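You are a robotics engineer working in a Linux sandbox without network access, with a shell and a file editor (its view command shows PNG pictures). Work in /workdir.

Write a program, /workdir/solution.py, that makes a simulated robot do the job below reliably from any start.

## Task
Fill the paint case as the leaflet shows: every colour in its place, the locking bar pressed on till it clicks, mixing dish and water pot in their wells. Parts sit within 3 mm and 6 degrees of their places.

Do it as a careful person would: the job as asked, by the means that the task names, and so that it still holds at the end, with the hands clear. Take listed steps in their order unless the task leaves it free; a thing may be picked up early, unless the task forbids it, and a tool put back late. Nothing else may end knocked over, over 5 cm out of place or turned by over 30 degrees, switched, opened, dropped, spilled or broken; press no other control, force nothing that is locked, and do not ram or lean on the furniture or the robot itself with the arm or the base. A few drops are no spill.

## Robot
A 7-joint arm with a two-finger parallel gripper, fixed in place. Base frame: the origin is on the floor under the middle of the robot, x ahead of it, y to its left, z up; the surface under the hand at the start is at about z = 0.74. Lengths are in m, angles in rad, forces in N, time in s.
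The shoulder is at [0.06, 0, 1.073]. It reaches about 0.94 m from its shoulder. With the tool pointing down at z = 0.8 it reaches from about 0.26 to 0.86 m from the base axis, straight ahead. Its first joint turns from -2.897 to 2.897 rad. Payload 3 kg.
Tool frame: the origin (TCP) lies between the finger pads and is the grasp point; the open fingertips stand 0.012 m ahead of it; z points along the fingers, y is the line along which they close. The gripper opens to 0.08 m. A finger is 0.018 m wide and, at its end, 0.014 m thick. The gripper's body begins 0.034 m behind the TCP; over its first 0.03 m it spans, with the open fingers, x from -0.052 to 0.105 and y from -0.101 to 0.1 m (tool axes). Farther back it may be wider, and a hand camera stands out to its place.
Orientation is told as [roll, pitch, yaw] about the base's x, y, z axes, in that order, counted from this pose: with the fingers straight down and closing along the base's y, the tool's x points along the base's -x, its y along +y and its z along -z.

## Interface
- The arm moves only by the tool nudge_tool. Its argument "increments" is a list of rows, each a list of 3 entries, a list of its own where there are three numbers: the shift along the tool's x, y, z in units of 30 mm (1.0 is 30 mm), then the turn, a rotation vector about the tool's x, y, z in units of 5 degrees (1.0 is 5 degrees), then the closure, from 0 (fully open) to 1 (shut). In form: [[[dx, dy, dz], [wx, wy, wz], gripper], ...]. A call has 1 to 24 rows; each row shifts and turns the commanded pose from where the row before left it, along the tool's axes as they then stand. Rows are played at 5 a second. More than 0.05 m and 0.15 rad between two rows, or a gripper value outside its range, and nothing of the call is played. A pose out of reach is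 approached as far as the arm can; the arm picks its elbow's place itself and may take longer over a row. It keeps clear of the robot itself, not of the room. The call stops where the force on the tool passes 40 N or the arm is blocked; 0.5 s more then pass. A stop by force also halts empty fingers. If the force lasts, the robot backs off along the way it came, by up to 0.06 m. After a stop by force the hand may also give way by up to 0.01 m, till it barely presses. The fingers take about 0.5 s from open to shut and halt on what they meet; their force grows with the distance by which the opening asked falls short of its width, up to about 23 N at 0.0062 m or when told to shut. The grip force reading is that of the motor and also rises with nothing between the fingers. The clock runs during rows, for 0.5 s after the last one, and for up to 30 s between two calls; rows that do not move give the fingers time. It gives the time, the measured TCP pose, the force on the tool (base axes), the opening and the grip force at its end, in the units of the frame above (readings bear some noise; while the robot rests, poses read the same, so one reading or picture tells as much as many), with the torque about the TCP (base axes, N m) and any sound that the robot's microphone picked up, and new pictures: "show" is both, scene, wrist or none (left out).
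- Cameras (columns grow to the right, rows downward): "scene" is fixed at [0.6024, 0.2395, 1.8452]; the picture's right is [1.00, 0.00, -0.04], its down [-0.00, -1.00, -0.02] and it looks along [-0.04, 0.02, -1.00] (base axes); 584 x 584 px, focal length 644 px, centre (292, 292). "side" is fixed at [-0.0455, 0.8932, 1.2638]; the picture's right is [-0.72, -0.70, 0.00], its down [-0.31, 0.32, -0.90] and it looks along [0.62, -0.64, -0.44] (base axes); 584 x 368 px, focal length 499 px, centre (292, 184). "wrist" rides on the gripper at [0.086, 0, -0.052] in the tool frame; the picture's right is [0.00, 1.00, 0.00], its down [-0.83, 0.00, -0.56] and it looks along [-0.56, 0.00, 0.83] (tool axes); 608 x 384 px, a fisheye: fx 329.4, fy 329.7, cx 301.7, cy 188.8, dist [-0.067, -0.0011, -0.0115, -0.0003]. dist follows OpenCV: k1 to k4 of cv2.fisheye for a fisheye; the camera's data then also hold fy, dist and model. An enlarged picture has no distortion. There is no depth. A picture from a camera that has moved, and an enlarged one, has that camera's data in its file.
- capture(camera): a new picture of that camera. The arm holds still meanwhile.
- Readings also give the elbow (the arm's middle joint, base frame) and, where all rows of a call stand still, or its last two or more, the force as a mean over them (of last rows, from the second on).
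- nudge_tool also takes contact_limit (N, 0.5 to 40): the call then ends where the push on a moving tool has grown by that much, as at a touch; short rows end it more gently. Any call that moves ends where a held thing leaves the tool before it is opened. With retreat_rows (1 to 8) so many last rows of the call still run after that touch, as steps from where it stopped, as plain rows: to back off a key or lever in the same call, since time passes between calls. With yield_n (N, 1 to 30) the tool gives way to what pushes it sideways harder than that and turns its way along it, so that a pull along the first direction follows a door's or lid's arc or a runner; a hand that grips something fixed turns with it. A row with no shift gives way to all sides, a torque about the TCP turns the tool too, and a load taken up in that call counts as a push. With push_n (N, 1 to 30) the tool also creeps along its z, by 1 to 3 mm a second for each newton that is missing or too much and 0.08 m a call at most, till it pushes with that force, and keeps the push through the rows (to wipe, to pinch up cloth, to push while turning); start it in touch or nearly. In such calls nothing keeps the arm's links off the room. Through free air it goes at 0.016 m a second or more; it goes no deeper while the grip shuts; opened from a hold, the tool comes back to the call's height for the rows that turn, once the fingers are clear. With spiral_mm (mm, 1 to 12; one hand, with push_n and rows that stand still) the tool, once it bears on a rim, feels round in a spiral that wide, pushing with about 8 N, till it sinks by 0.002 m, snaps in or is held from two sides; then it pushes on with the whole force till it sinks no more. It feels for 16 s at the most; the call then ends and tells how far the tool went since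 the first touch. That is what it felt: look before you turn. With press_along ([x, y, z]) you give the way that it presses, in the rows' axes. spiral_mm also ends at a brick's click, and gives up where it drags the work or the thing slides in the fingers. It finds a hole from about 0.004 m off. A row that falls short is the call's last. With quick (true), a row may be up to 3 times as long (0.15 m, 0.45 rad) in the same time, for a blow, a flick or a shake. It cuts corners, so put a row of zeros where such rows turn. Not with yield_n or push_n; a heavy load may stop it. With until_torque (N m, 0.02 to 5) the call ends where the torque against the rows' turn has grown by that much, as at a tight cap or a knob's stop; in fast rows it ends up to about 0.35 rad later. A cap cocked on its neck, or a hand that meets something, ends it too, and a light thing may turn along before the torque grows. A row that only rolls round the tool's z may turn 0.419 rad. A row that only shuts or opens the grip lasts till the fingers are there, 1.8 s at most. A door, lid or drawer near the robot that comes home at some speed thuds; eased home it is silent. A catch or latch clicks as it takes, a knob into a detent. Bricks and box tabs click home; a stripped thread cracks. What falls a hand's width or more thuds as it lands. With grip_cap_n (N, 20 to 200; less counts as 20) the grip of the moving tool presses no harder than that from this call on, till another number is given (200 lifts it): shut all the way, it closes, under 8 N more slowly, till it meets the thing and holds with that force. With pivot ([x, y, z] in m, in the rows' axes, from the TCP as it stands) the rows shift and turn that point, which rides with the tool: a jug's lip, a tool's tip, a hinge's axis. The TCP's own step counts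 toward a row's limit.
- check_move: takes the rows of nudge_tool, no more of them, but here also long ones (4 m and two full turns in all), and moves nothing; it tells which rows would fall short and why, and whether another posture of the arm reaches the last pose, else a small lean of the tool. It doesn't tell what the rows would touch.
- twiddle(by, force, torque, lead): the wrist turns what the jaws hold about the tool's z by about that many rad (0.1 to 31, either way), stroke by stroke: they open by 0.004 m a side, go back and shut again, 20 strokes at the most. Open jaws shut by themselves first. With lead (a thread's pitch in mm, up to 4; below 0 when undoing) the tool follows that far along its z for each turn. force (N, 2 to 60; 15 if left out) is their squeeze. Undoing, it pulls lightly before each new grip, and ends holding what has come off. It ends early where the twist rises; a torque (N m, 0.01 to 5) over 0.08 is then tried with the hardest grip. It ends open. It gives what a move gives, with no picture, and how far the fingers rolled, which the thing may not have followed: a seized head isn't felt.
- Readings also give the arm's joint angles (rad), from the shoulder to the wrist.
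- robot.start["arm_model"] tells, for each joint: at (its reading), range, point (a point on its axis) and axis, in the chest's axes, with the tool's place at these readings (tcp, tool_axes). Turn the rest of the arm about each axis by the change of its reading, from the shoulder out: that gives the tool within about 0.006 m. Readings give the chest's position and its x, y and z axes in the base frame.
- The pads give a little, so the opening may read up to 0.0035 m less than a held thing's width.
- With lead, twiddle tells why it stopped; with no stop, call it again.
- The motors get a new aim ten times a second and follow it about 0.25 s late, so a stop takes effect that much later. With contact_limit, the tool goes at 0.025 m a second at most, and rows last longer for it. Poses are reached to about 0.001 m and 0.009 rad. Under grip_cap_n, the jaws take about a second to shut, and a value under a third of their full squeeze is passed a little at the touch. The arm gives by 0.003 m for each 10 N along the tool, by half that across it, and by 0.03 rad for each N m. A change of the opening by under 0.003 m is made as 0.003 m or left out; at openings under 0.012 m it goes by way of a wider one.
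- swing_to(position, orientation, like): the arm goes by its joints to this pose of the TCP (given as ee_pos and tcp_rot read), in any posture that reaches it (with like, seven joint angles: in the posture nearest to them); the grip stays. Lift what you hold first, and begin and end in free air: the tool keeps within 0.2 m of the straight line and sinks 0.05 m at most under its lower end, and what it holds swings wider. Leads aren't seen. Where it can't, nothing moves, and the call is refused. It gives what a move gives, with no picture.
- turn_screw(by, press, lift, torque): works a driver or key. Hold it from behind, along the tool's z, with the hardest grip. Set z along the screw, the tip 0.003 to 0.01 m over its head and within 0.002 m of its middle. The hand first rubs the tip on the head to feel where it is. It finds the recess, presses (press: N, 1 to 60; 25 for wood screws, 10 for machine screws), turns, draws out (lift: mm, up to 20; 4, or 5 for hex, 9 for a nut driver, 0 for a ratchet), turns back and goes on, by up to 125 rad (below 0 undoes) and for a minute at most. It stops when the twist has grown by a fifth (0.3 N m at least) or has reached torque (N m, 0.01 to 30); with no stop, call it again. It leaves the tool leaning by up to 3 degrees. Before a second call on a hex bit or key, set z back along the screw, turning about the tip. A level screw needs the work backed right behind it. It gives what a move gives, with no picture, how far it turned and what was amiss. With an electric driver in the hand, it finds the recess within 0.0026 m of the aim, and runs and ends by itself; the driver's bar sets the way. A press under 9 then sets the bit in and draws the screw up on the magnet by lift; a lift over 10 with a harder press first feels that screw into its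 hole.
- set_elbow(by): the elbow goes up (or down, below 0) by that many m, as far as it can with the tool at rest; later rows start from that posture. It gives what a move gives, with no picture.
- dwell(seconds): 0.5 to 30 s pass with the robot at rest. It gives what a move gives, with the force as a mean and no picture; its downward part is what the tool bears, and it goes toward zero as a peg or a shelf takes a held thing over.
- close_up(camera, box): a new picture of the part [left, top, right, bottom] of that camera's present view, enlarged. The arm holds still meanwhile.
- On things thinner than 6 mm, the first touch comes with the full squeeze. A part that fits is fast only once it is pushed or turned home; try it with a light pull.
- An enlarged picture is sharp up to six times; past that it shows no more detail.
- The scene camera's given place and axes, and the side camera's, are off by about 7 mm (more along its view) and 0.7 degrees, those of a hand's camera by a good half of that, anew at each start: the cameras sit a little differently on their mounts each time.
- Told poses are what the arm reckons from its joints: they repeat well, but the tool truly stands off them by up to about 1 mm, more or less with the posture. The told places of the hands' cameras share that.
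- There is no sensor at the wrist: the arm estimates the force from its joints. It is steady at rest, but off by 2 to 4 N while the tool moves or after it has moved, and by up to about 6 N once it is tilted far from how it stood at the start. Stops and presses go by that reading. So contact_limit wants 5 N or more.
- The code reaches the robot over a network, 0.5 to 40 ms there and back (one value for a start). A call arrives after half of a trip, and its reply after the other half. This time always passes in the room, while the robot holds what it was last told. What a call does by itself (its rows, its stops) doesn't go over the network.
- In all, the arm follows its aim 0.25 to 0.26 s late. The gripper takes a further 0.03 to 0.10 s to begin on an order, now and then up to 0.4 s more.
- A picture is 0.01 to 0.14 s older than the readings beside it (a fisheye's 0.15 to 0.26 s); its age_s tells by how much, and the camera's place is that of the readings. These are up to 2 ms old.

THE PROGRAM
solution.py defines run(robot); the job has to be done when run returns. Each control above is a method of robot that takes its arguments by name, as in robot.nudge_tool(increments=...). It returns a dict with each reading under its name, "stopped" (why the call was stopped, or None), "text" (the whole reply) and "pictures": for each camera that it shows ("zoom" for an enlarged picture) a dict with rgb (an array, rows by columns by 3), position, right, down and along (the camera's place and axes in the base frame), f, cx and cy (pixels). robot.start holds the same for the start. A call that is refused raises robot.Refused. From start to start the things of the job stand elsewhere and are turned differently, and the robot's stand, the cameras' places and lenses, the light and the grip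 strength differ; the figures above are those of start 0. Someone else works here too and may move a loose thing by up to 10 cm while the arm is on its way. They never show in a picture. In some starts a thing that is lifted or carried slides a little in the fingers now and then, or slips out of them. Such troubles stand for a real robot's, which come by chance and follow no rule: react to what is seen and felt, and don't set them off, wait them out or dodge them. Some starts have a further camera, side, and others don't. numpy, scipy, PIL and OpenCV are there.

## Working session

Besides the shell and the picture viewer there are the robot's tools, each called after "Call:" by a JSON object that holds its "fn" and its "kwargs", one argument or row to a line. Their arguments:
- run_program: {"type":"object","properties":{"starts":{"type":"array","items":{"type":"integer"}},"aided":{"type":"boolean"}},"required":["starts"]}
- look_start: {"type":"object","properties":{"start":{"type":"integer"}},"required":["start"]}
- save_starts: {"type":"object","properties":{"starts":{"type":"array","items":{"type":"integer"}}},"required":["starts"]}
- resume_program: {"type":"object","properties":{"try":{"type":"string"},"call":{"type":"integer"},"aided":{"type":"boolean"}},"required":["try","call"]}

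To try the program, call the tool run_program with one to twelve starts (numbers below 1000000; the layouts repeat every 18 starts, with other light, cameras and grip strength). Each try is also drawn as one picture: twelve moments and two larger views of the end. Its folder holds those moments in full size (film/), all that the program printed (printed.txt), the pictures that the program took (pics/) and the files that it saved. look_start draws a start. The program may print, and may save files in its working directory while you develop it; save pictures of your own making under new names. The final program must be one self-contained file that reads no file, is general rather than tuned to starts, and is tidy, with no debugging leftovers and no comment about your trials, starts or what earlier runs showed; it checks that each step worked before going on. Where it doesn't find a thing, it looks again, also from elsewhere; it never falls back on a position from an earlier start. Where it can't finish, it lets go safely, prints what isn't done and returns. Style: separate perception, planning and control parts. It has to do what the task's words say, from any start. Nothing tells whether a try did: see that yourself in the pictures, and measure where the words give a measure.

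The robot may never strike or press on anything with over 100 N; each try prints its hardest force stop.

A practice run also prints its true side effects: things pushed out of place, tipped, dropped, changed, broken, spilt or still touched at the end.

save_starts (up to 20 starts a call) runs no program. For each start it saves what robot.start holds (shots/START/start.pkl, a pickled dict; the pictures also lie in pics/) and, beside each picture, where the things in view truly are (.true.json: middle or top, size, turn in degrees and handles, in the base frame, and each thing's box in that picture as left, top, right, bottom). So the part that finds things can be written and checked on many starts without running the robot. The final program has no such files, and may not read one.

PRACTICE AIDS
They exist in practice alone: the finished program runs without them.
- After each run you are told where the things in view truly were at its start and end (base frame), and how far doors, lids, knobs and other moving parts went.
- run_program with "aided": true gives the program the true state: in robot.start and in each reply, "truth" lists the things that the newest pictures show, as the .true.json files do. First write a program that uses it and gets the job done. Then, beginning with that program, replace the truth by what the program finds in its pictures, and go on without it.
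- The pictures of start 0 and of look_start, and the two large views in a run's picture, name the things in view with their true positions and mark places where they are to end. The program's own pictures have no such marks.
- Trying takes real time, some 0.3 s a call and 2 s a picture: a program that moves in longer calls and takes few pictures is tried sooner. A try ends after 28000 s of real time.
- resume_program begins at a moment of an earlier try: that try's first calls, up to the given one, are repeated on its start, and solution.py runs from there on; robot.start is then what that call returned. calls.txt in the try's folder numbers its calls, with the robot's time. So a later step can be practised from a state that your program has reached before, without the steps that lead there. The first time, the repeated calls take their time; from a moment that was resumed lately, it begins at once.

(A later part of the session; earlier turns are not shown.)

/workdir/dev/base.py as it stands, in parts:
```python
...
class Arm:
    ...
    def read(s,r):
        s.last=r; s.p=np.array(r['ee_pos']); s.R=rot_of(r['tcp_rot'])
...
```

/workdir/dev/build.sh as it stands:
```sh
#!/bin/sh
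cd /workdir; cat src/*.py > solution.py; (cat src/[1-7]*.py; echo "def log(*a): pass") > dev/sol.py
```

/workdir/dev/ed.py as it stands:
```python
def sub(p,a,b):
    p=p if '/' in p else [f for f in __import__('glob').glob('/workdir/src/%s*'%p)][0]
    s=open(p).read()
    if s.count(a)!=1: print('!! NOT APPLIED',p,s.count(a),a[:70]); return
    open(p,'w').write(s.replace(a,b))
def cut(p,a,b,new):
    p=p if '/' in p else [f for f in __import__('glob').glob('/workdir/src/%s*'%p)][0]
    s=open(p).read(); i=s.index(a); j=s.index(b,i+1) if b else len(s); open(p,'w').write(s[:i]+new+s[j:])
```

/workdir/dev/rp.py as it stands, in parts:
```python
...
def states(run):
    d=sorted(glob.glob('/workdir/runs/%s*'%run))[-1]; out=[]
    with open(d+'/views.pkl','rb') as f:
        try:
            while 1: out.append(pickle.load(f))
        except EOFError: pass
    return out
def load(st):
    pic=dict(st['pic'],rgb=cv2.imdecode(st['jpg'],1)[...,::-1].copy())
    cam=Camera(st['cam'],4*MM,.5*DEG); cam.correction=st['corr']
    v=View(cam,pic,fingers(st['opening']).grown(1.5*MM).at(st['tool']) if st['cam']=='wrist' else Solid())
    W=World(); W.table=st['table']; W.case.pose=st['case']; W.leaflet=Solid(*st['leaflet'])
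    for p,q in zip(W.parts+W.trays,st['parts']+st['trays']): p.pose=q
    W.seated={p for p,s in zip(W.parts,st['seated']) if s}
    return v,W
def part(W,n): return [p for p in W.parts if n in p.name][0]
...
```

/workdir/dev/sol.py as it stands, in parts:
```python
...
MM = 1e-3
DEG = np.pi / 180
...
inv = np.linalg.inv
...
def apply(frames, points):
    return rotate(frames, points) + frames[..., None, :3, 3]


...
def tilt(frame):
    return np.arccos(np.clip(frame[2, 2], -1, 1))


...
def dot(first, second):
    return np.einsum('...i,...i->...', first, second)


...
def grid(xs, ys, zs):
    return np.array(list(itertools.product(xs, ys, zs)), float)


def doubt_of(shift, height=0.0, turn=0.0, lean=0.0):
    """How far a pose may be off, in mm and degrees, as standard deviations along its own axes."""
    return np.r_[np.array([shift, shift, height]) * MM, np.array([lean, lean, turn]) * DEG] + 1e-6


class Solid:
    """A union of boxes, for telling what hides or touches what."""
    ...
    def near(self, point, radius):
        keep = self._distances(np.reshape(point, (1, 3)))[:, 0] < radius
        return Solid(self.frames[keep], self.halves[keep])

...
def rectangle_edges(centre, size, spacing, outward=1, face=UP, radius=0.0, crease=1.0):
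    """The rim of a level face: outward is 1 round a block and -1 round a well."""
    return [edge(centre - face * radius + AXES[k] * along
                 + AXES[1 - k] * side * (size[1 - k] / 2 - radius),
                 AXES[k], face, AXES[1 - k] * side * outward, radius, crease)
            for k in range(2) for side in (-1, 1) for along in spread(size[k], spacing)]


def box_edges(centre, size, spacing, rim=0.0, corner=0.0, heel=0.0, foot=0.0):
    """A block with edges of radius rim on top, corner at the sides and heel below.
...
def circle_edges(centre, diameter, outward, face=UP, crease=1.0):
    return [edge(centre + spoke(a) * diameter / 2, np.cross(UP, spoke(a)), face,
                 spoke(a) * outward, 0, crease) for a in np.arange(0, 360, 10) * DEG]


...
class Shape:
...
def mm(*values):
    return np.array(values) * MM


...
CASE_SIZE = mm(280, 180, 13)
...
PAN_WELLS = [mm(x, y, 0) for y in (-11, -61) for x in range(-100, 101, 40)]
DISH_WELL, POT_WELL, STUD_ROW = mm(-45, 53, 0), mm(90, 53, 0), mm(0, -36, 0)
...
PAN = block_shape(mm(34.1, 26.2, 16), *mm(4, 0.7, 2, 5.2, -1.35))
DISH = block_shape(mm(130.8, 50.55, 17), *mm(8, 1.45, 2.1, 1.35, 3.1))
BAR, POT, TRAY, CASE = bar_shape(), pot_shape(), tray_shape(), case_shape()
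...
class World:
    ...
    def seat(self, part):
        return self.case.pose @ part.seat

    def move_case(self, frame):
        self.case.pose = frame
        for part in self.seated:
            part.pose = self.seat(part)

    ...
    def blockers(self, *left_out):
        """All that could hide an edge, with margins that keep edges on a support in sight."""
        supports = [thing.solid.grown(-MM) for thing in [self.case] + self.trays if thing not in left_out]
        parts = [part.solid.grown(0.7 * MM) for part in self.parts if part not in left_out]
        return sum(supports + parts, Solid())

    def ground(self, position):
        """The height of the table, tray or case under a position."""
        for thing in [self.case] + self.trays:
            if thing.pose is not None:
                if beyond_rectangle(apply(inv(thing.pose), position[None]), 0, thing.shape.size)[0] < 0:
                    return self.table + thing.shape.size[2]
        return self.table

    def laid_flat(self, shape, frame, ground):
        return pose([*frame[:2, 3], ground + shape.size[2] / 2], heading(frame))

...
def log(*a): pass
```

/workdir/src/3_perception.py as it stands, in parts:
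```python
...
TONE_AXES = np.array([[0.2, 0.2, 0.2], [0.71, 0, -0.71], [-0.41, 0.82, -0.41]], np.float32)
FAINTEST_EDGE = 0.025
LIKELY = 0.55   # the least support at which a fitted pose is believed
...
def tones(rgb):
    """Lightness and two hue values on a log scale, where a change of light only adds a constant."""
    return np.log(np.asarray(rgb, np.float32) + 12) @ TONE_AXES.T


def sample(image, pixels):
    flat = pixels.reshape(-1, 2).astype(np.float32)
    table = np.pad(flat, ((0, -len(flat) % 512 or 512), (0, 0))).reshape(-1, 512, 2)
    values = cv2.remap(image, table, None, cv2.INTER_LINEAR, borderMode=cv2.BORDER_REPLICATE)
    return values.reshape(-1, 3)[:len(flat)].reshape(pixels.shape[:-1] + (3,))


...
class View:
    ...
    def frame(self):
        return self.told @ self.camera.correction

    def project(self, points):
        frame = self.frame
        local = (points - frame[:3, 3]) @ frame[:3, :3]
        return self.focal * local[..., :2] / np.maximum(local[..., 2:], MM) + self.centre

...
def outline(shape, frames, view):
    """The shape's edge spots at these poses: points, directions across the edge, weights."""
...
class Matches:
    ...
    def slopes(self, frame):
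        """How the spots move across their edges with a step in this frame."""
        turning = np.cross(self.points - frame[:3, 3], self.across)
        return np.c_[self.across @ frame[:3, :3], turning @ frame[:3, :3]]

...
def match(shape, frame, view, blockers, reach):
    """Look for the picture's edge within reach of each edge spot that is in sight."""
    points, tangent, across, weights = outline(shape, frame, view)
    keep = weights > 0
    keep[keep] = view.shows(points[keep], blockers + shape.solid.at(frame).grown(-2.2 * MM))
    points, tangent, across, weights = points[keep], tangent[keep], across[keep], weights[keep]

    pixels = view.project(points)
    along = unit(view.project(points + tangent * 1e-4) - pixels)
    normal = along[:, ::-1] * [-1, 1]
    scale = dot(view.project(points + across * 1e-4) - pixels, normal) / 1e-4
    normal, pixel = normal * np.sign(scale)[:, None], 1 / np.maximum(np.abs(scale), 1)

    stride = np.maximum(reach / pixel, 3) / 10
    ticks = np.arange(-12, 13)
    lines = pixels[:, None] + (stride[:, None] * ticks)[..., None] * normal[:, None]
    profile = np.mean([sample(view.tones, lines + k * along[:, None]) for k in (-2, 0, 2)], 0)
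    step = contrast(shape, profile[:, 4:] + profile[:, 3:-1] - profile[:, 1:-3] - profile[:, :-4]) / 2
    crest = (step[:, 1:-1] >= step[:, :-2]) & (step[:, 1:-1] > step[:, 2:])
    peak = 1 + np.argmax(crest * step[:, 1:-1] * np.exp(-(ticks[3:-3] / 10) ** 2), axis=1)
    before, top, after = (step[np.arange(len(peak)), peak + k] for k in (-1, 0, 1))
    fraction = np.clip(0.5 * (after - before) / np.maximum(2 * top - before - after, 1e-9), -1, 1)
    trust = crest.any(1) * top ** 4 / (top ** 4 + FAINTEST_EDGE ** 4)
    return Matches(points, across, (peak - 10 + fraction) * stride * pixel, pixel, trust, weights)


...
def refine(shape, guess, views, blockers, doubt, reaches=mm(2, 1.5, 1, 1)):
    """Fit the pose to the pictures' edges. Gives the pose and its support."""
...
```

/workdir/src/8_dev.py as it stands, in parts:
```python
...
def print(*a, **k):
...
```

View /workdir/v/a.png

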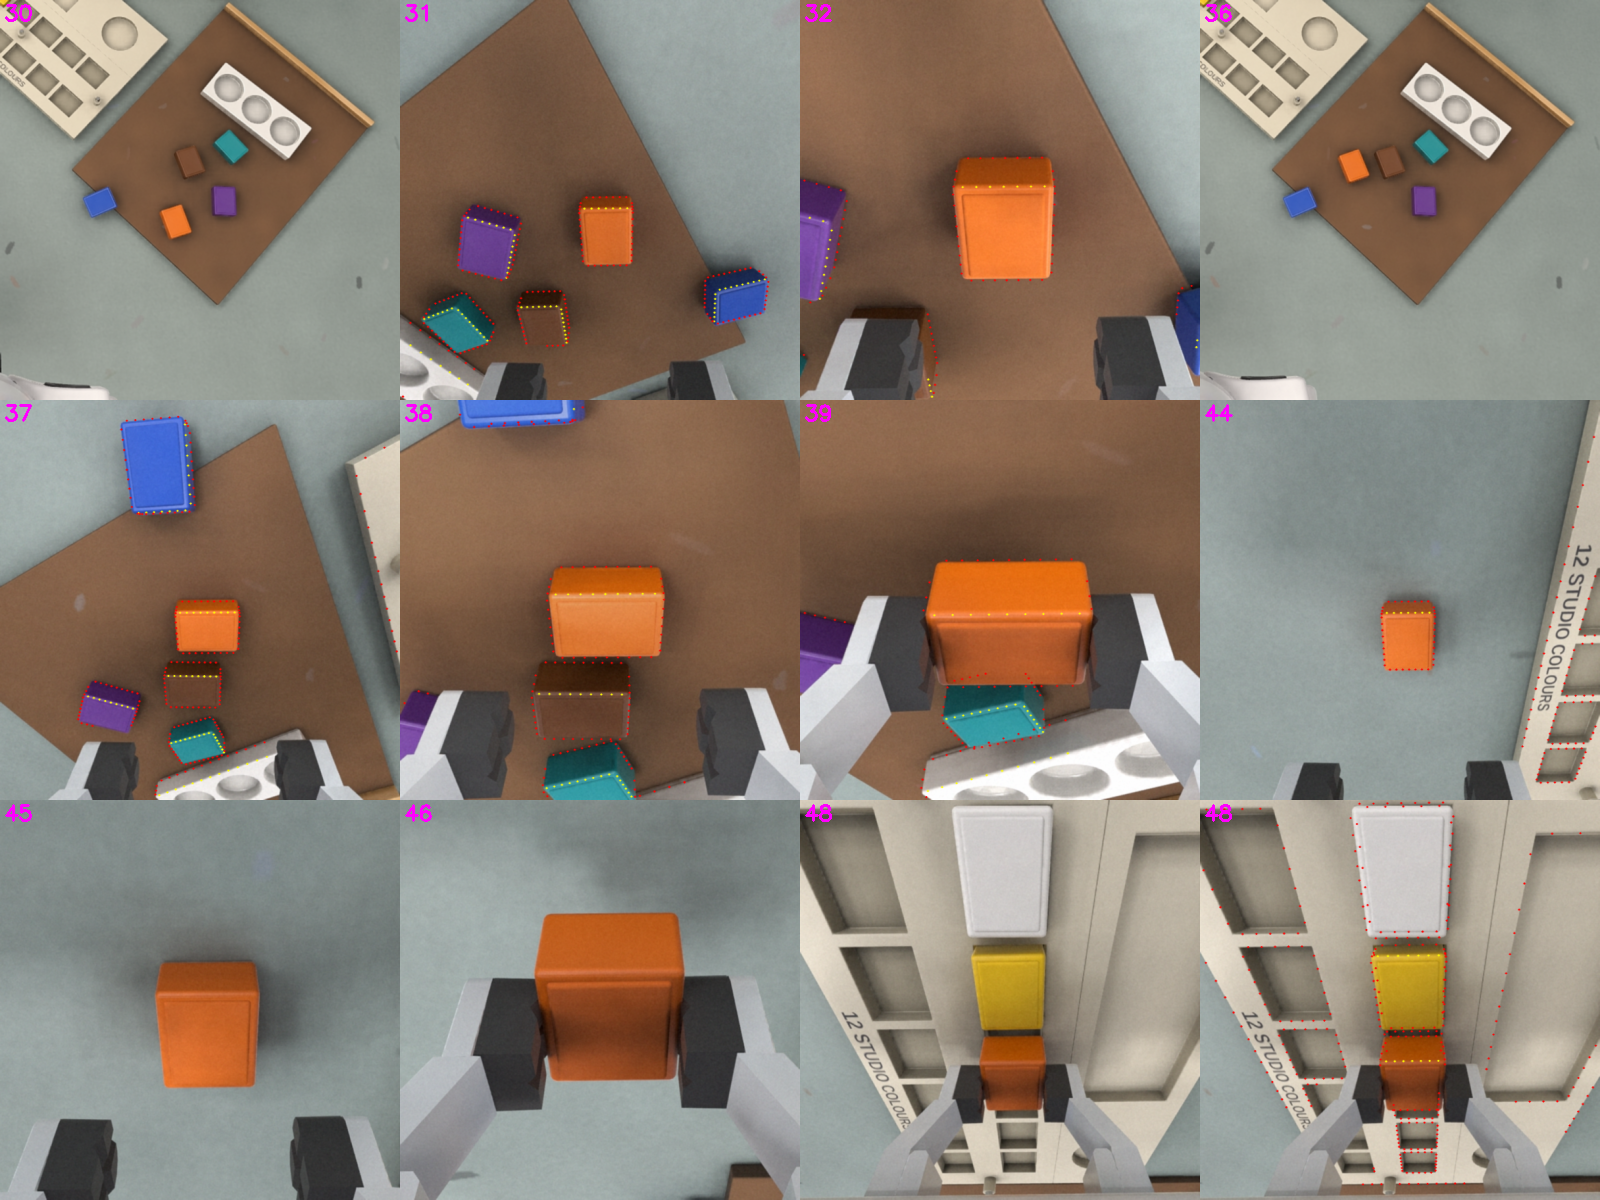

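```bash
cd /workdir && for r in runs/008* runs/011*; do echo $r; awk '/^==/{n=$2} /^took/{for(i=1;i<=NF;i++) if($i ~ /\]$/){printf "%s:%s ", n,$(i+1); break}}' $r/log.txt; echo; done; python - <<'EOF'
import json,glob
for s in (0,1,3):
    f=sorted(glob.glob('/workdir/shots/%d/pics/*scene*.true.json'%s))[0]
    T=json.load(open(f)); T=T if isinstance(T,list) else T.get('things',T)
    print(s,[(t['name'][:6],t['size']) for t in T if 'size' in t])
EOF
grep -h -E '^(home|==)' runs/011_start[0123]/log.txt | awk '/^==/{n=$2} /^home/{print n,$0}' | head -40
```

```text
runs/008_start7
white:0.0252 yellow:0.0248 orange:0.0252 red:0.0252 pink:0.0252 purple:0.0252 blue:0.0252 blue:0.0252 teal:0.0252 teal:0.0252 green:0.0252 brown:0.0252 grey:0.0256 grey:0.0252 black:0.0252 black:0.0252 locking:0.0115 mixing:0.05 mixing:0.05 mixing:0.05 mixing:0.05 mixing:0.0504 mixing:0.0504 mixing:0.05 mixing:0.05 mixing:0.05 mixing:0.05 
runs/011_start0
white:0.025 yellow:0.0255 yellow:0.025 orange:0.0252 red:0.0252 pink:0.0252 purple:0.025 blue:0.0252 blue:0.025 
runs/011_start1
white:0.0252 yellow:0.0252 orange:0.0337 orange:0.0252 orange:0.0248 
runs/011_start2
white:0.0248 yellow:0.0252 orange:0.0252 orange:0.025 orange:0.0252 red:0.0252 pink:0.025 purple:0.0252 purple:0.0248 blue:0.0248 blue:0.025 teal:0.0248 green:0.025 
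runs/011_start3
white:0.0248 yellow:0.0252 orange:0 orange:0.0332 orange:0.0252 orange:0.0252 orange:0.0252 orange:0.0252 orange:0.0252 orange:0.0248 orange:0.0252 orange:0.0252 
runs/011_start4

runs/011_start5
white:0.025 yellow:0.025 
0 [('paint ', [0.28, 0.18, 0.029]), ('white ', [0.034, 0.026, 0.016]), ('yellow', [0.034, 0.026, 0.016]), ('orange', [0.034, 0.026, 0.016]), ('red pa', [0.034, 0.026, 0.016]), ('pink p', [0.034, 0.026, 0.016]), ('purple', [0.034, 0.026, 0.016]), ('blue p', [0.034, 0.026, 0.016]), ('teal p', [0.034, 0.026, 0.016]), ('green ', [0.034, 0.026, 0.016]), ('brown ', [0.034, 0.026, 0.016]), ('grey p', [0.034, 0.026, 0.016]), ('black ', [0.034, 0.026, 0.016]), ('mixing', [0.13, 0.05, 0.017]), ('water ', [0.05, 0.05, 0.05]), ('lockin', [0.274, 0.032, 0.022])]
1 [('paint ', [0.28, 0.18, 0.029]), ('white ', [0.034, 0.026, 0.016]), ('yellow', [0.034, 0.026, 0.016]), ('orange', [0.034, 0.026, 0.016]), ('red pa', [0.034, 0.026, 0.016]), ('pink p', [0.034, 0.026, 0.016]), ('purple', [0.034, 0.026, 0.016]), ('blue p', [0.034, 0.026, 0.016]), ('teal p', [0.034, 0.026, 0.016]), ('green ', [0.034, 0.026, 0.016]), ('brown ', [0.034, 0.026, 0.016]), ('grey p', [0.034, 0.026, 0.016]), ('black ', [0.034, 0.026, 0.016]), ('mixing', [0.13, 0.05, 0.017]), ('water ', [0.05, 0.05, 0.05]), ('lockin', [0.274, 0.032, 0.022])]
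3 [('paint ', [0.28, 0.18, 0.029]), ('white ', [0.034, 0.026, 0.016]), ('yellow', [0.034, 0.026, 0.016]), ('orange', [0.034, 0.026, 0.016]), ('red pa', [0.034, 0.026, 0.016]), ('pink p', [0.034, 0.026, 0.016]), ('purple', [0.034, 0.026, 0.016]), ('blue p', [0.034, 0.026, 0.016]), ('teal p', [0.034, 0.026, 0.016]), ('green ', [0.034, 0.026, 0.016]), ('brown ', [0.034, 0.026, 0.016]), ('grey p', [0.034, 0.026, 0.016]), ('black ', [0.034, 0.026, 0.016]), ('mixing', [0.13, 0.05, 0.017]), ('water ', [0.05, 0.05, 0.05]), ('lockin', [0.274, 0.032, 0.022])]
white home [-0.0 -0.2 0.6 | 0.2 0.1 0.0] [1.5, -0.6, 0.3]
yellow home [-1.9 -0.1 -2.0 | -0.3 -0.1 -0.0] [-0.3, 1.0, 5.4]
orange home [-0.3 -0.4 -3.7 | -0.1 0.2 0.1] [-0.3, -2.4, 10.4]
orange home [0.1 -0.5 -3.4 | -0.2 0.4 -0.0] [-1.3, -2.8, 12.1]
orange home [-1.8 0.2 -0.4 | 0.2 -0.2 0.0] [0.3, 1.5, 3.0]
red home [-1.3 0.3 0.4 | 0.2 -0.1 -0.2] [-0.2, 2.0, 0.6]
pink home [-1.1 0.2 0.6 | 0.1 -0.3 -0.3] [1.9, 1.7, 1.3]
purple home [-1.2 -0.0 -0.4 | 0.3 -0.3 0.0] [1.9, 3.0, 2.7]
blue home [0.1 -0.1 -3.7 | 0.1 0.3 -0.0] [-1.8, -3.3, 10.7]
blue home [-1.6 0.2 -0.1 | -0.1 -0.3 0.3] [2.3, 0.6, 1.2]
white home [-0.5 -0.0 0.0 | -0.0 0.3 0.2] [-0.7, 1.9, -1.0]
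yellow home [-1.2 0.1 -1.4 | 0.0 0.2 0.0] [-0.1, 2.7, 2.7]
orange home [0.4 0.0 0.2 | -0.0 -0.0 0.0] [-0.5, -1.1, 0.8]
white home [0.1 0.1 0.1 | 0.0 -0.0 -0.2] [1.8, -1.3, 0.6]
yellow home [-0.5 -0.4 -3.8 | -0.3 -0.2 -0.2] [-2.1, -2.4, 11.5]
yellow home [-2.1 0.0 -0.8 | -0.1 -0.6 -0.0] [3.1, 3.2, 1.4]
orange home [-0.2 -0.4 -4.5 | -0.0 0.3 0.0] [-1.1, -3.2, 12.8]
orange home [0.1 -0.2 -4.7 | 0.0 -0.0 -0.2] [-1.1, -2.9, 11.1]
orange home [0.0 -0.4 -4.6 | 0.1 -0.0 0.2] [-1.8, -1.0, 12.3]
orange home [-0.5 -0.1 -3.6 | -0.2 -0.0 -0.2] [-0.7, -2.1, 8.6]
orange home [-0.1 -0.1 -3.9 | -0.1 0.3 0.0] [-0.1, -2.5, 8.9]
orange home [-0.4 -0.2 -3.8 | -0.1 0.1 0.2] [-0.6, -1.4, 7.5]
orange home [-1.2 -0.3 -2.1 | 0.1 -0.2 -0.1] [2.7, 1.6, 3.2]
red home [-1.6 0.5 -0.1 | 0.1 -0.0 -0.2] [0.9, 3.2, 1.4]
pink home [-0.7 0.4 -0.4 | -0.0 -0.2 -0.1] [0.9, -1.5, 0.2]
purple home [-1.1 0.5 -0.6 | 0.4 -0.3 0.2] [0.1, 1.9, 0.9]
blue home [-0.0 -0.4 -4.2 | -0.2 0.4 -0.0] [-0.3, -2.8, 8.3]
blue home [-0.3 -0.3 -4.2 | -0.2 0.1 0.1] [0.2, -2.5, 10.1]
blue home [-0.4 -0.3 -4.1 | -0.1 0.3 0.1] [-1.6, -2.1, 9.9]
blue home [-1.4 0.2 -0.5 | -0.2 -0.4 -0.1] [1.2, 1.3, 0.6]
teal home [-1.5 -0.1 -0.3 | 0.0 -0.0 -0.1] [0.7, 1.5, 1.6]
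green home [-0.8 -0.1 -0.2 | -0.0 -0.3 0.0] [0.1, 0.8, 0.9]
white home [0.8 -0.2 -1.4 | -0.0 -0.0 0.0] [1.9, -3.6, 2.4]
yellow home [-1.4 0.4 0.5 | -0.1 0.1 -0.1] [1.1, 2.6, 2.3]
orange home [0.6 0.2 -3.5 | 0.0 0.4 0.1] [-1.1, -1.9, 7.1]
orange home [0.1 -0.4 -3.7 | 0.1 0.3 -0.1] [-1.8, -0.1, 11.1]
orange home [0.2 0.5 -3.6 | 0.2 0.2 0.1] [-1.6, -0.7, 9.5]
orange home [-1.7 0.1 -2.7 | -0.2 -0.1 -0.1] [0.7, -3.1, 6.6]
orange home [0.8 0.1 -4.1 | -0.1 0.1 -0.1] [-1.4, -0.7, 9.9]
orange home [-1.3 0.4 -2.9 | -0.3 -0.3 0.4] [4.2, -2.7, 5.4]
```

```bash
cd /workdir && grep -h '^home' runs/008*/log.txt | head -14; cat > /tmp/a.py <<'EOF'
import sys; sys.path.insert(0,'/workdir/dev')
from rp import *
S=states('011_start3')
ims=[]
for n,box in ((46,(.28,.25,.76,.73)),(38,(.3,.3,.75,.75)),(37,(.15,0,.55,.4)),(31,(.1,.45,.55,.9))):
    im=load(S[n])[0]; r=cv2.imdecode(S[n]['jpg'],1); h=len(r); x0,y0,x1,y1=(np.array(box)*h).astype(int)
    c=cv2.resize(r[y0:y1,x0:x1],(600,600),interpolation=cv2.INTER_CUBIC).astype(np.float32)
    c=np.clip(c+2.5*(c-cv2.GaussianBlur(c,(0,0),12)),0,255).astype(np.uint8); ims.append(c)
cv2.imwrite('v/a.png',np.vstack([np.hstack(ims[:2]),np.hstack(ims[2:])]))
EOF
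python /tmp/a.py
```

```text
home [0.4 0.2 -0.1 | -0.0 0.1 -0.0] [-0.6, -1.9, 0.5]
home [-1.2 0.2 -0.5 | 0.2 -0.4 0.1] [0.9, 1.0, -0.6]
home [-1.1 -0.3 -0.7 | -0.1 -0.1 -0.1] [-0.2, 2.4, 0.6]
home [-0.4 -0.3 0.0 | 0.1 -0.1 -0.1] [-0.1, 3.6, -0.3]
home [0.3 -0.7 -0.1 | -0.2 0.3 -0.2] [1.4, -0.2, 0.1]
home [-0.7 0.3 0.0 | -0.3 -0.2 0.2] [0.6, 3.6, -0.1]
home [-1.1 -0.0 0.1 | -0.1 -0.1 0.4] [0.6, 2.3, 1.8]
home [0.2 -0.2 0.4 | 0.0 0.0 -0.0] [1.1, -1.4, 0.5]
home [-0.8 -0.3 -0.5 | -0.0 -0.1 0.2] [-1.6, 2.2, 0.6]
home [-1.2 0.2 -0.8 | 0.1 0.0 0.2] [0.3, 2.8, 0.8]
home [0.1 -0.1 -0.0 | 0.0 -0.0 0.0] [-0.3, -1.0, 0.0]
home [-0.9 0.2 -0.2 | -0.0 -0.0 -0.0] [0.1, 1.4, 0.1]
home [0.4 0.6 -3.6 | -0.1 -0.1 0.0] [-2.3, -2.7, 5.3]
home [0.1 -0.3 -2.6 | -0.0 -0.0 -0.1] [-1.2, -1.2, 4.4]
```

View /workdir/v/a.png

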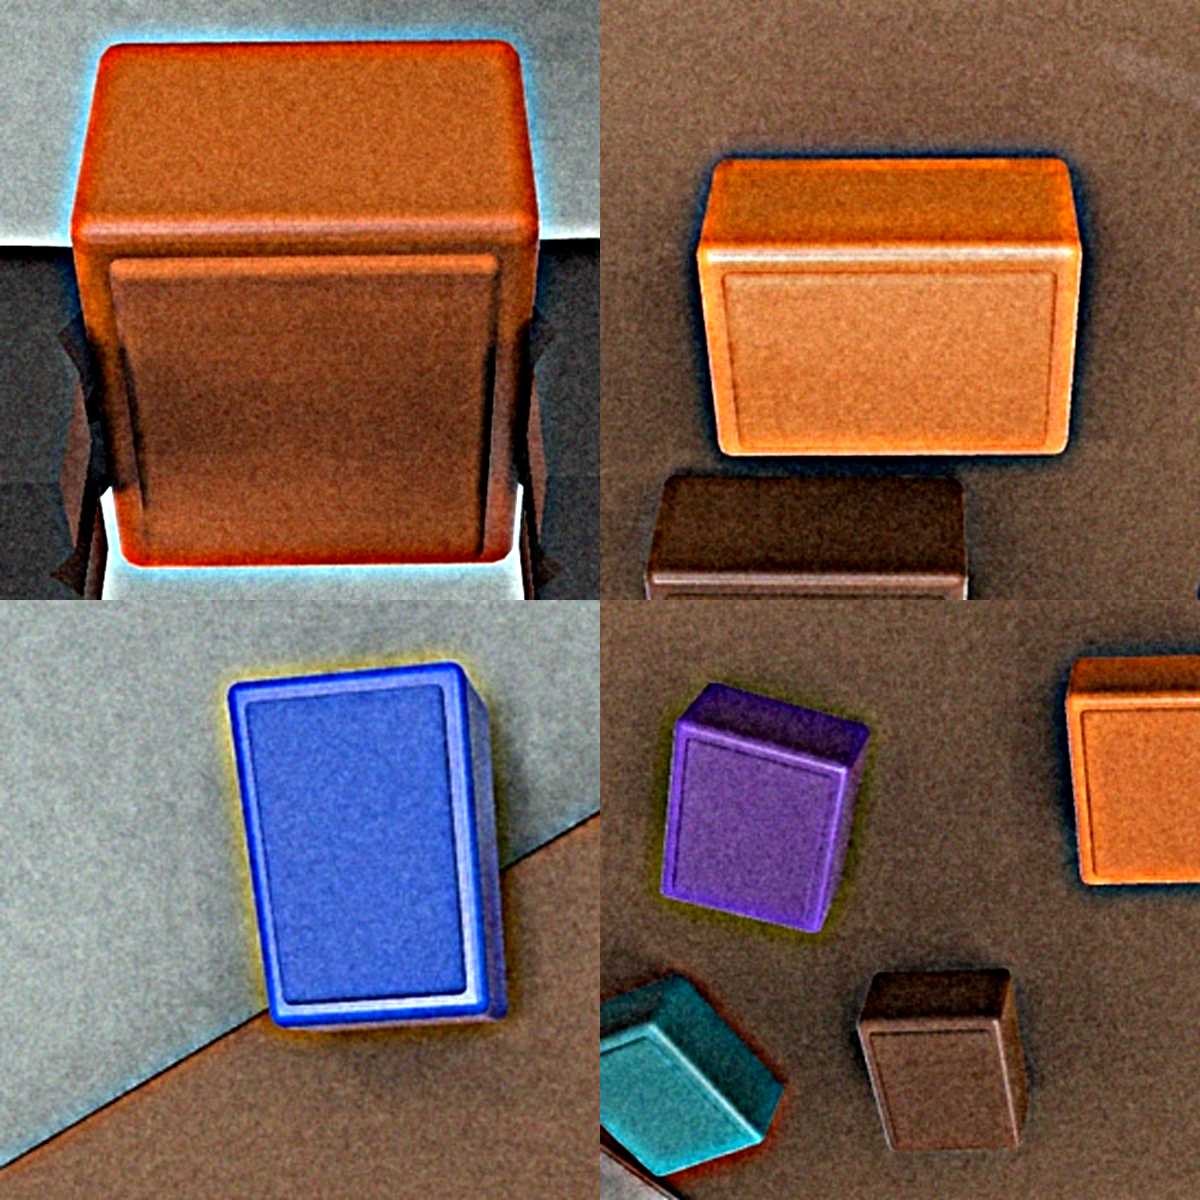

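```bash
cd /workdir && cat > dev/p7.py <<'EOF'
import sys,re,glob,os; sys.path.insert(0,'/workdir/dev')
import rp
from rp import *
np.set_printoptions(precision=2)
def collect(runs):
    obs=[]
    for run in runs:
        S=states(run); L=open(sorted(glob.glob('/workdir/runs/%s*'%run))[-1]+'/log.txt').read().split('\n'); cur=None; prev=None
        for i,l in enumerate(L):
            if l.startswith('=='): cur=' '.join(l.split()[1:3])
            if not l.startswith('  pic') or cur is None: continue
            n=int(l.split()[1]); nxt=[x for x in L[i+1:i+4] if 'TRUE' not in x]
            v,W=load(S[n]); p=part(W,cur); v.tones=v.tones.astype(np.float32); v.rgb=v.rgb[:,:,:].astype(np.float16)
            if nxt[0].startswith('look'):
                p=min([q for q in W.parts if q.pose is not None],key=lambda q:np.abs(v.project(q.position)-len(v.rgb)/2).sum()+(0 if q is p else 80))
                g=p.pose; corners=apply(g,grid((-.6,.6),(-.6,.6),[0])*p.shape.size); gr={W.ground(c) for c in corners}
                if len(gr)==1 and tilt(g)<4*DEG: obs.append(dict(kind='look',name=p.name,g=W.laid_flat(p.shape,g,gr.pop()),v=v,B=W.blockers(p).near(g[:3,3],.2),id=(run,n)))
            elif nxt[0].startswith('hold'):
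                obs.append(dict(kind='hold',name=S[n]['held'],g=S[n]['tool']@S[n]['hold'],v=v,B=Solid(),id=(run,n)))
            elif nxt[0].startswith('case') and len(nxt)>1 and nxt[1].startswith('seat'):
                if 'dish' in cur and run<'010' or run=='011_start3' and 'orange' in cur: continue
                W.move_case(refine(CASE,W.case.pose,[v],W.blockers(W.case),doubt_of(3,1,1.5),mm(4,3,2,1,1))[0])
                obs.append(dict(kind='seat',name=p.name,g=W.seat(p),v=v,B=W.blockers(p).near(p.position,.2),id=(run,n)))
    return obs
def fit(obs,mk,x,prior,its=8):
    x=np.array(x,float); x0=x.copy(); prior=np.array(prior,float)
    for it in range(its):
        sh=mk(x); H=np.diag(prior**-2*.05); b=H@(x0-x); res={}; ds=[mk(x+np.eye(len(x))[k]*1e-3) for k in range(len(x))]; sup={}
        for o in obs:
            free=list(range(6)) if o['kind']=='hold' else [0,1,5]
            o['g'],q=refine(sh,o['g'],[o['v']],o['B'],doubt_of(3,0,3) if len(free)==3 else doubt_of(2,2,2,2),mm(1.5,1)); sup.setdefault(o['kind'],[]).append(q)
            if q<.6: continue
            m=match(sh,o['g'],o['v'],o['B'],MM); P=outline(sh,o['g'],o['v'])[0]; idx=[np.abs(P-q).sum(1).argmin() for q in m.points]
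            J=np.array([dot(outline(d,o['g'],o['v'])[0][idx]-m.points,m.across)/1e-6 for d in ds]).T; A=m.slopes(o['g'])[:,free]
            r=m.offsets*1e3; w=m.weights*m.trust/(1+(r/.25)**2); Q=np.linalg.pinv((A.T*w)@A+1e-8*np.eye(len(free)))@(A.T*w); J=J-A@(Q@J); r=r-A@(Q@r)
            H+=(J.T*w)@J; b+=(J.T*w)@r; res.setdefault(o['kind'],[]).extend(r[m.weights>.4])
        x+=np.linalg.solve(H,b)
    print(x,np.sqrt(np.diag(np.linalg.inv(H)))*.5,{k:(len(sup[k]),round(np.median(np.abs(r)),3),round(np.mean(sup[k]),3)) for k,r in res.items()})
    return x
def bias(obs,sh):
    for kind in('look','seat'):
        D=[]
        for o in obs:
            if o['kind']!=kind: continue
            g,q=refine(sh,o['g'],[o['v']],o['B'],doubt_of(3,0,3),mm(1.5,1,1))
            f,q2=refine(sh,g,[o['v']],o['B'],doubt_of(5,5,3,0),mm(1.5,1,1,1)); D.append([(f[2,3]-g[2,3])/MM,q,q2])
        if D: print(kind,'free dz: median',np.median(D,0),'sd',np.std(D,0))
def block(base,sp,L,W,drop,rim,corner,heel,foot,crease=.5):
    size=mm(L,W,base.size[2]*1e3-drop)
    e=np.array(box_edges(mm(0,0,-drop/2),size,*mm(sp,rim,corner,heel,foot))); e[e[:,13]>0,13]=crease
    return Shape(base.size,base.solid,e,2)
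if __name__=='__main__':
    obs=collect(['008_start7','010_start7','011_start0','011_start1','011_start2','011_start5'])
    P=[o for o in obs if 'pan' in o['name']]
    bias(P,PAN)
    for crease in (.5,1e-3):
        print('crease',crease)
        x=fit(P,lambda x:block(PAN,4,*x,crease),[34,26,1.5,1.5,1.5,1.5,0],[1]*7); bias(P,block(PAN,4,*x,crease))
        x=fit(P,lambda x:block(PAN,4,x[0],x[1],x[2],x[3],x[3],x[3],x[4],crease),[34,26,1.5,1.5,0],[1]*5); bias(P,block(PAN,4,x[0],x[1],x[2],x[3],x[3],x[3],x[4],crease))
EOF
time python dev/p7.py
```

```text
look free dz: median [-1.08  0.89  0.95] sd [1.33 0.19 0.18]
seat free dz: median [-2.67  0.75  0.94] sd [0.91 0.07 0.04]
crease 0.5
[34.88 26.4   2.08  1.67  2.19  2.81 -1.93] [0.32 0.11 0.67 0.62 0.6  0.84 0.66] {'look': (63, np.float64(0.131), np.float64(0.868)), 'hold': (145, np.float64(0.05), np.float64(0.923)), 'seat': (33, np.float64(0.106), np.float64(0.9))}
look free dz: median [0.43 0.91 0.96] sd [1.3  0.17 0.17]
seat free dz: median [-0.58  0.9   0.95] sd [0.92 0.04 0.04]
[34.88 26.39  1.83  2.03 -1.37] [0.32 0.1  0.68 0.63 0.57] {'look': (63, np.float64(0.118), np.float64(0.863)), 'hold': (145, np.float64(0.054), np.float64(0.923)), 'seat': (33, np.float64(0.091), np.float64(0.905))}
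look free dz: median [0.37 0.9  0.94] sd [1.26 0.17 0.17]
seat free dz: median [-0.5   0.91  0.96] sd [0.88 0.04 0.04]
crease 0.001
[34.13 26.73  1.6   3.78  2.    0.35 -2.49] [0.42 0.12 0.79 0.82 0.65 1.83 1.07] {'look': (63, np.float64(0.1), np.float64(0.889)), 'hold': (145, np.float64(0.034), np.float64(0.947)), 'seat': (33, np.float64(0.085), np.float64(0.927))}
look free dz: median [0.54 0.93 0.98] sd [1.2  0.17 0.18]
seat free dz: median [-0.54  0.93  0.98] sd [0.91 0.04 0.03]
[34.97 26.47  1.51  2.69 -1.84] [0.33 0.11 0.75 0.68 0.66] {'look': (63, np.float64(0.113), np.float64(0.887)), 'hold': (145, np.float64(0.026), np.float64(0.96)), 'seat': (33, np.float64(0.083), np.float64(0.923))}
look free dz: median [0.26 0.93 0.98] sd [1.25 0.17 0.18]
seat free dz: median [-0.67  0.93  0.98] sd [0.92 0.04 0.04]
real	0m36.736s
user	0m34.739s
sys	0m2.104s
```

```bash
cd /workdir && cat > /tmp/e1.py <<'EOF'
import sys; sys.path.insert(0,'/workdir/dev')
from ed import *
sub('3','''    profile = np.mean([sample(view.tones, lines + k * along[:, None]) for k in (-2, 0, 2)], 0)
''','''    profile = np.mean([sample(view.rgb, lines + k * along[:, None]) for k in (-2, 0, 2)], 0)
    profile = profile / (profile.mean(1, keepdims=True) + DARK) @ TONE_AXES.T
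''')
sub('3',"FAINTEST_EDGE = 0.025","DARK = 12       # added to all colour values, so that grain in dark parts counts for less\nFAINTEST_EDGE = 0.025")
sub('3',"np.float32) + 12)","np.float32) + DARK)")
EOF
python /tmp/e1.py; dev/build.sh; sed -i 's/; v.tones=v.tones.astype(np.float32); v.rgb=v.rgb\[:,:,:\].astype(np.float16)/; v.tones=None/' dev/p7.py
cat > /tmp/a.py <<'EOF'
import sys; sys.path.insert(0,'/workdir/dev')
from p7 import *
obs=collect(['008_start7','010_start7','011_start0','011_start1','011_start2','011_start5'])
P=[o for o in obs if 'pan' in o['name']]
for crease in (1e-3,):
    mk=lambda x:block(PAN,4,x[0],x[1],x[2],x[3],x[3],x[3],x[4],crease)
    x=fit(P,mk,[34,26,1.5,1.5,0],[1]*5); bias(P,mk(x))
    x=fit(P,mk,[34,26,1.5,1.5,0],[.001,.001,1,1,1]); bias(P,mk(x))
    x=fit(P,mk,[34,26,1,1.5,0],[.001,.001,1,1,.001]); bias(P,mk(x))
sh=mk(x)
for o in P:
    if o['kind']=='hold': continue
    g,q=refine(sh,o['g'],[o['v']],o['B'],doubt_of(3,0,3),mm(1.5,1,1))
    f,q2=refine(sh,g,[o['v']],o['B'],doubt_of(5,5,3,0),mm(1.5,1,1,1)); e=o['v'].frame[:3,3]-g[:3,3]
    o['r']=(f[2,3]-g[2,3])/MM; o['q']=q2; o['d']=np.linalg.norm(e)
for key in (lambda o:(o['kind'],o['id'][0]),lambda o:(o['kind'],o['name']),lambda o:(o['kind'],round(o['d']/.04))):
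    G={}
    for o in P:
        if 'r' in o and o['q']>.8: G.setdefault(key(o),[]).append(o['r'])
    for k in sorted(G): print(k,len(G[k]),'%.1f +- %.1f'%(np.mean(G[k]),np.std(G[k])),end='; ')
    print()
EOF
time python /tmp/a.py
```

```text
[34.54 26.08  0.19  2.41  0.11] [0.3  0.1  0.69 0.62 0.6 ] {'look': (63, np.float64(0.068), np.float64(0.921)), 'hold': (145, np.float64(0.017), np.float64(0.98)), 'seat': (33, np.float64(0.068), np.float64(0.909))}
look free dz: median [0.03 0.97 0.99] sd [0.99 0.18 0.18]
seat free dz: median [-0.18  0.91  0.93] sd [0.82 0.03 0.04]
[34.   26.    1.    1.25 -0.15] [0.   0.   0.32 0.26 0.18] {'look': (63, np.float64(0.068), np.float64(0.919)), 'hold': (145, np.float64(0.017), np.float64(0.978)), 'seat': (33, np.float64(0.065), np.float64(0.929))}
look free dz: median [0.02 0.97 0.99] sd [1.02 0.18 0.18]
seat free dz: median [-0.24  0.89  0.94] sd [0.84 0.03 0.04]
[34.   26.    0.83  1.34 -0.  ] [0.   0.   0.24 0.24 0.  ] {'look': (63, np.float64(0.07), np.float64(0.919)), 'hold': (145, np.float64(0.016), np.float64(0.979)), 'seat': (33, np.float64(0.072), np.float64(0.9))}
look free dz: median [0.05 0.97 0.99] sd [1.02 0.18 0.18]
seat free dz: median [-0.33  0.89  0.94] sd [0.84 0.03 0.04]
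('look', '008_start7') 22 0.2 +- 0.5; ('look', '011_start0') 15 0.2 +- 1.1; ('look', '011_start1') 2 0.2 +- 0.1; ('look', '011_start2') 16 -0.5 +- 0.7; ('look', '011_start5') 4 -1.6 +- 2.0; ('seat', '008_start7') 12 -0.4 +- 0.7; ('seat', '011_start0') 7 -0.0 +- 0.9; ('seat', '011_start1') 3 0.5 +- 1.0; ('seat', '011_start2') 9 -0.0 +- 0.7; ('seat', '011_start5') 2 -1.0 +- 0.6; 
('look', 'black pan') 6 -0.6 +- 1.0; ('look', 'blue pan') 6 -0.5 +- 0.3; ('look', 'brown pan') 2 0.5 +- 0.2; ('look', 'green pan') 4 -0.0 +- 0.2; ('look', 'grey pan') 2 0.7 +- 0.2; ('look', 'orange pan') 9 -0.7 +- 0.8; ('look', 'pink pan') 7 1.2 +- 0.7; ('look', 'purple pan') 5 0.1 +- 0.6; ('look', 'red pan') 4 -0.1 +- 0.2; ('look', 'teal pan') 2 0.1 +- 0.1; ('look', 'white pan') 8 0.4 +- 0.4; ('look', 'yellow pan') 4 -1.9 +- 1.8; ('seat', 'black pan') 1 -0.9 +- 0.0; ('seat', 'blue pan') 3 -0.4 +- 0.7; ('seat', 'brown pan') 1 -0.7 +- 0.0; ('seat', 'green pan') 2 0.1 +- 0.5; ('seat', 'grey pan') 1 0.6 +- 0.0; ('seat', 'orange pan') 4 -0.5 +- 0.5; ('seat', 'pink pan') 3 -0.4 +- 0.1; ('seat', 'purple pan') 3 0.3 +- 0.7; ('seat', 'red pan') 3 -0.3 +- 1.2; ('seat', 'teal pan') 2 -0.4 +- 0.5; ('seat', 'white pan') 5 -0.0 +- 0.2; ('seat', 'yellow pan') 5 0.0 +- 1.4; 
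('look', 3) 18 -0.0 +- 0.6; ('look', 4) 25 -0.0 +- 1.2; ('look', 5) 16 -0.3 +- 1.2; ('seat', 3) 18 -0.3 +- 0.8; ('seat', 4) 15 0.0 +- 0.8; 
real	0m31.842s
user	0m30.466s
sys	0m1.295s
```

```bash
cd /workdir; cat > /tmp/a.py <<'EOF'
import sys; sys.path.insert(0,'/workdir/dev')
from p7 import *
C=[]
for run in ['008_start7','011_start0','011_start1','011_start2','011_start3','011_start5']:
    S=states(run); case=S[8]['case']; corr=[s for s in S[8:] if s['cam']=='wrist'][0]['corr']
    for n in range(2,7):
        st=dict(S[n],corr=corr); v,W=load(st); C.append(dict(kind='hold',g=case,v=v,B=Solid()))
def mk(x):
    edges = rectangle_edges(np.zeros(3), mm(x[0],x[1],13), 8 * MM)
    edges += rectangle_edges(DISH_WELL+mm(x[7],x[8],0), mm(x[4], x[5]), 8 * MM, -1)
    edges += circle_edges(POT_WELL+mm(x[9],x[10],0), x[6] * MM, -1)
    for well in PAN_WELLS:
        edges += rectangle_edges(well, mm(x[2], x[3]), 6.2 * MM, -1)
    return Shape(CASE_SIZE, CASE.solid, np.array(edges), 1, bright_top=True)
fit(C,mk,[280.5,180.5,35.1,27.1,131.6,51.6,46.4,0,0,0,0],[1]*11,5)
obs=collect(['008_start7','009_start7','010_start7'])
D=[o for o in obs if 'dish' in o['name']]
mk=lambda x:block(DISH,8,*x,1e-3)
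x=fit(D,mk,[130,50,0,1,1,1,2],[1]*7); bias(D,mk(x))
x=fit(D,mk,[130,50,0,1,1,1,2],[.001,.001,1,1,1,1,3]); bias(D,mk(x))
x=fit(D,mk,[130,50,0,1,1,1,0],[.001,.001,1,1,1,1,3]); bias(D,mk(x))
EOF
time python /tmp/a.py; grep -n "pic" runs/010_start7/log.txt | head -20 | xargs; python dev/rp.py 010_start7 530 12 13 15 22 23 25
```

```text
[279.84 179.89  35.09  27.06 131.55  51.4   46.39  -0.07  -0.01  -0.09  -0.1 ] [0.07 0.04 0.02 0.02 0.08 0.05 0.05 0.04 0.03 0.04 0.04] {'hold': (30, np.float64(0.057), np.float64(0.983))}
[130.91  50.32  -0.07   1.62   1.93   1.54   2.75] [0.48 0.2  0.46 0.39 0.41 1.83 1.44] {'look': (26, np.float64(0.069), np.float64(0.673)), 'hold': (35, np.float64(0.021), np.float64(0.931)), 'seat': (1, np.float64(0.18), np.float64(0.831))}
look free dz: median [-0.35  0.57  0.75] sd [2.5  0.24 0.17]
seat free dz: median [-0.53  0.83  0.89] sd [0. 0. 0.]
[130.    50.    -0.85   1.63   1.77   0.82   3.92] [0.   0.   0.26 0.26 0.38 2.12 1.78] {'look': (26, np.float64(0.07), np.float64(0.675)), 'hold': (35, np.float64(0.021), np.float64(0.932)), 'seat': (1, np.float64(0.211), np.float64(0.797))}
look free dz: median [-0.46  0.57  0.75] sd [2.49 0.24 0.17]
seat free dz: median [-0.68  0.8   0.89] sd [0. 0. 0.]
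[130.    50.    -0.84   1.62   1.75   0.98   3.73] [0.   0.   0.26 0.26 0.39 2.12 1.78] {'look': (26, np.float64(0.072), np.float64(0.675)), 'hold': (35, np.float64(0.021), np.float64(0.932)), 'seat': (1, np.float64(0.211), np.float64(0.796))}
look free dz: median [-0.46  0.57  0.75] sd [2.49 0.24 0.17]
seat free dz: median [-0.67  0.79  0.89] sd [0. 0. 0.]
1: pic 2 2: pic 3 3: pic 4 4: pic 5 5: pic 6 7: pic 11 10: pic 12 14: pic 13 17: pic 14 21: pic 15 27: pic 16 33: pic 21 36: pic 22 40: pic 23 43: pic 24 47: pic 25 53: pic 26
real	0m13.946s
user	0m13.234s
sys	0m0.850s
```

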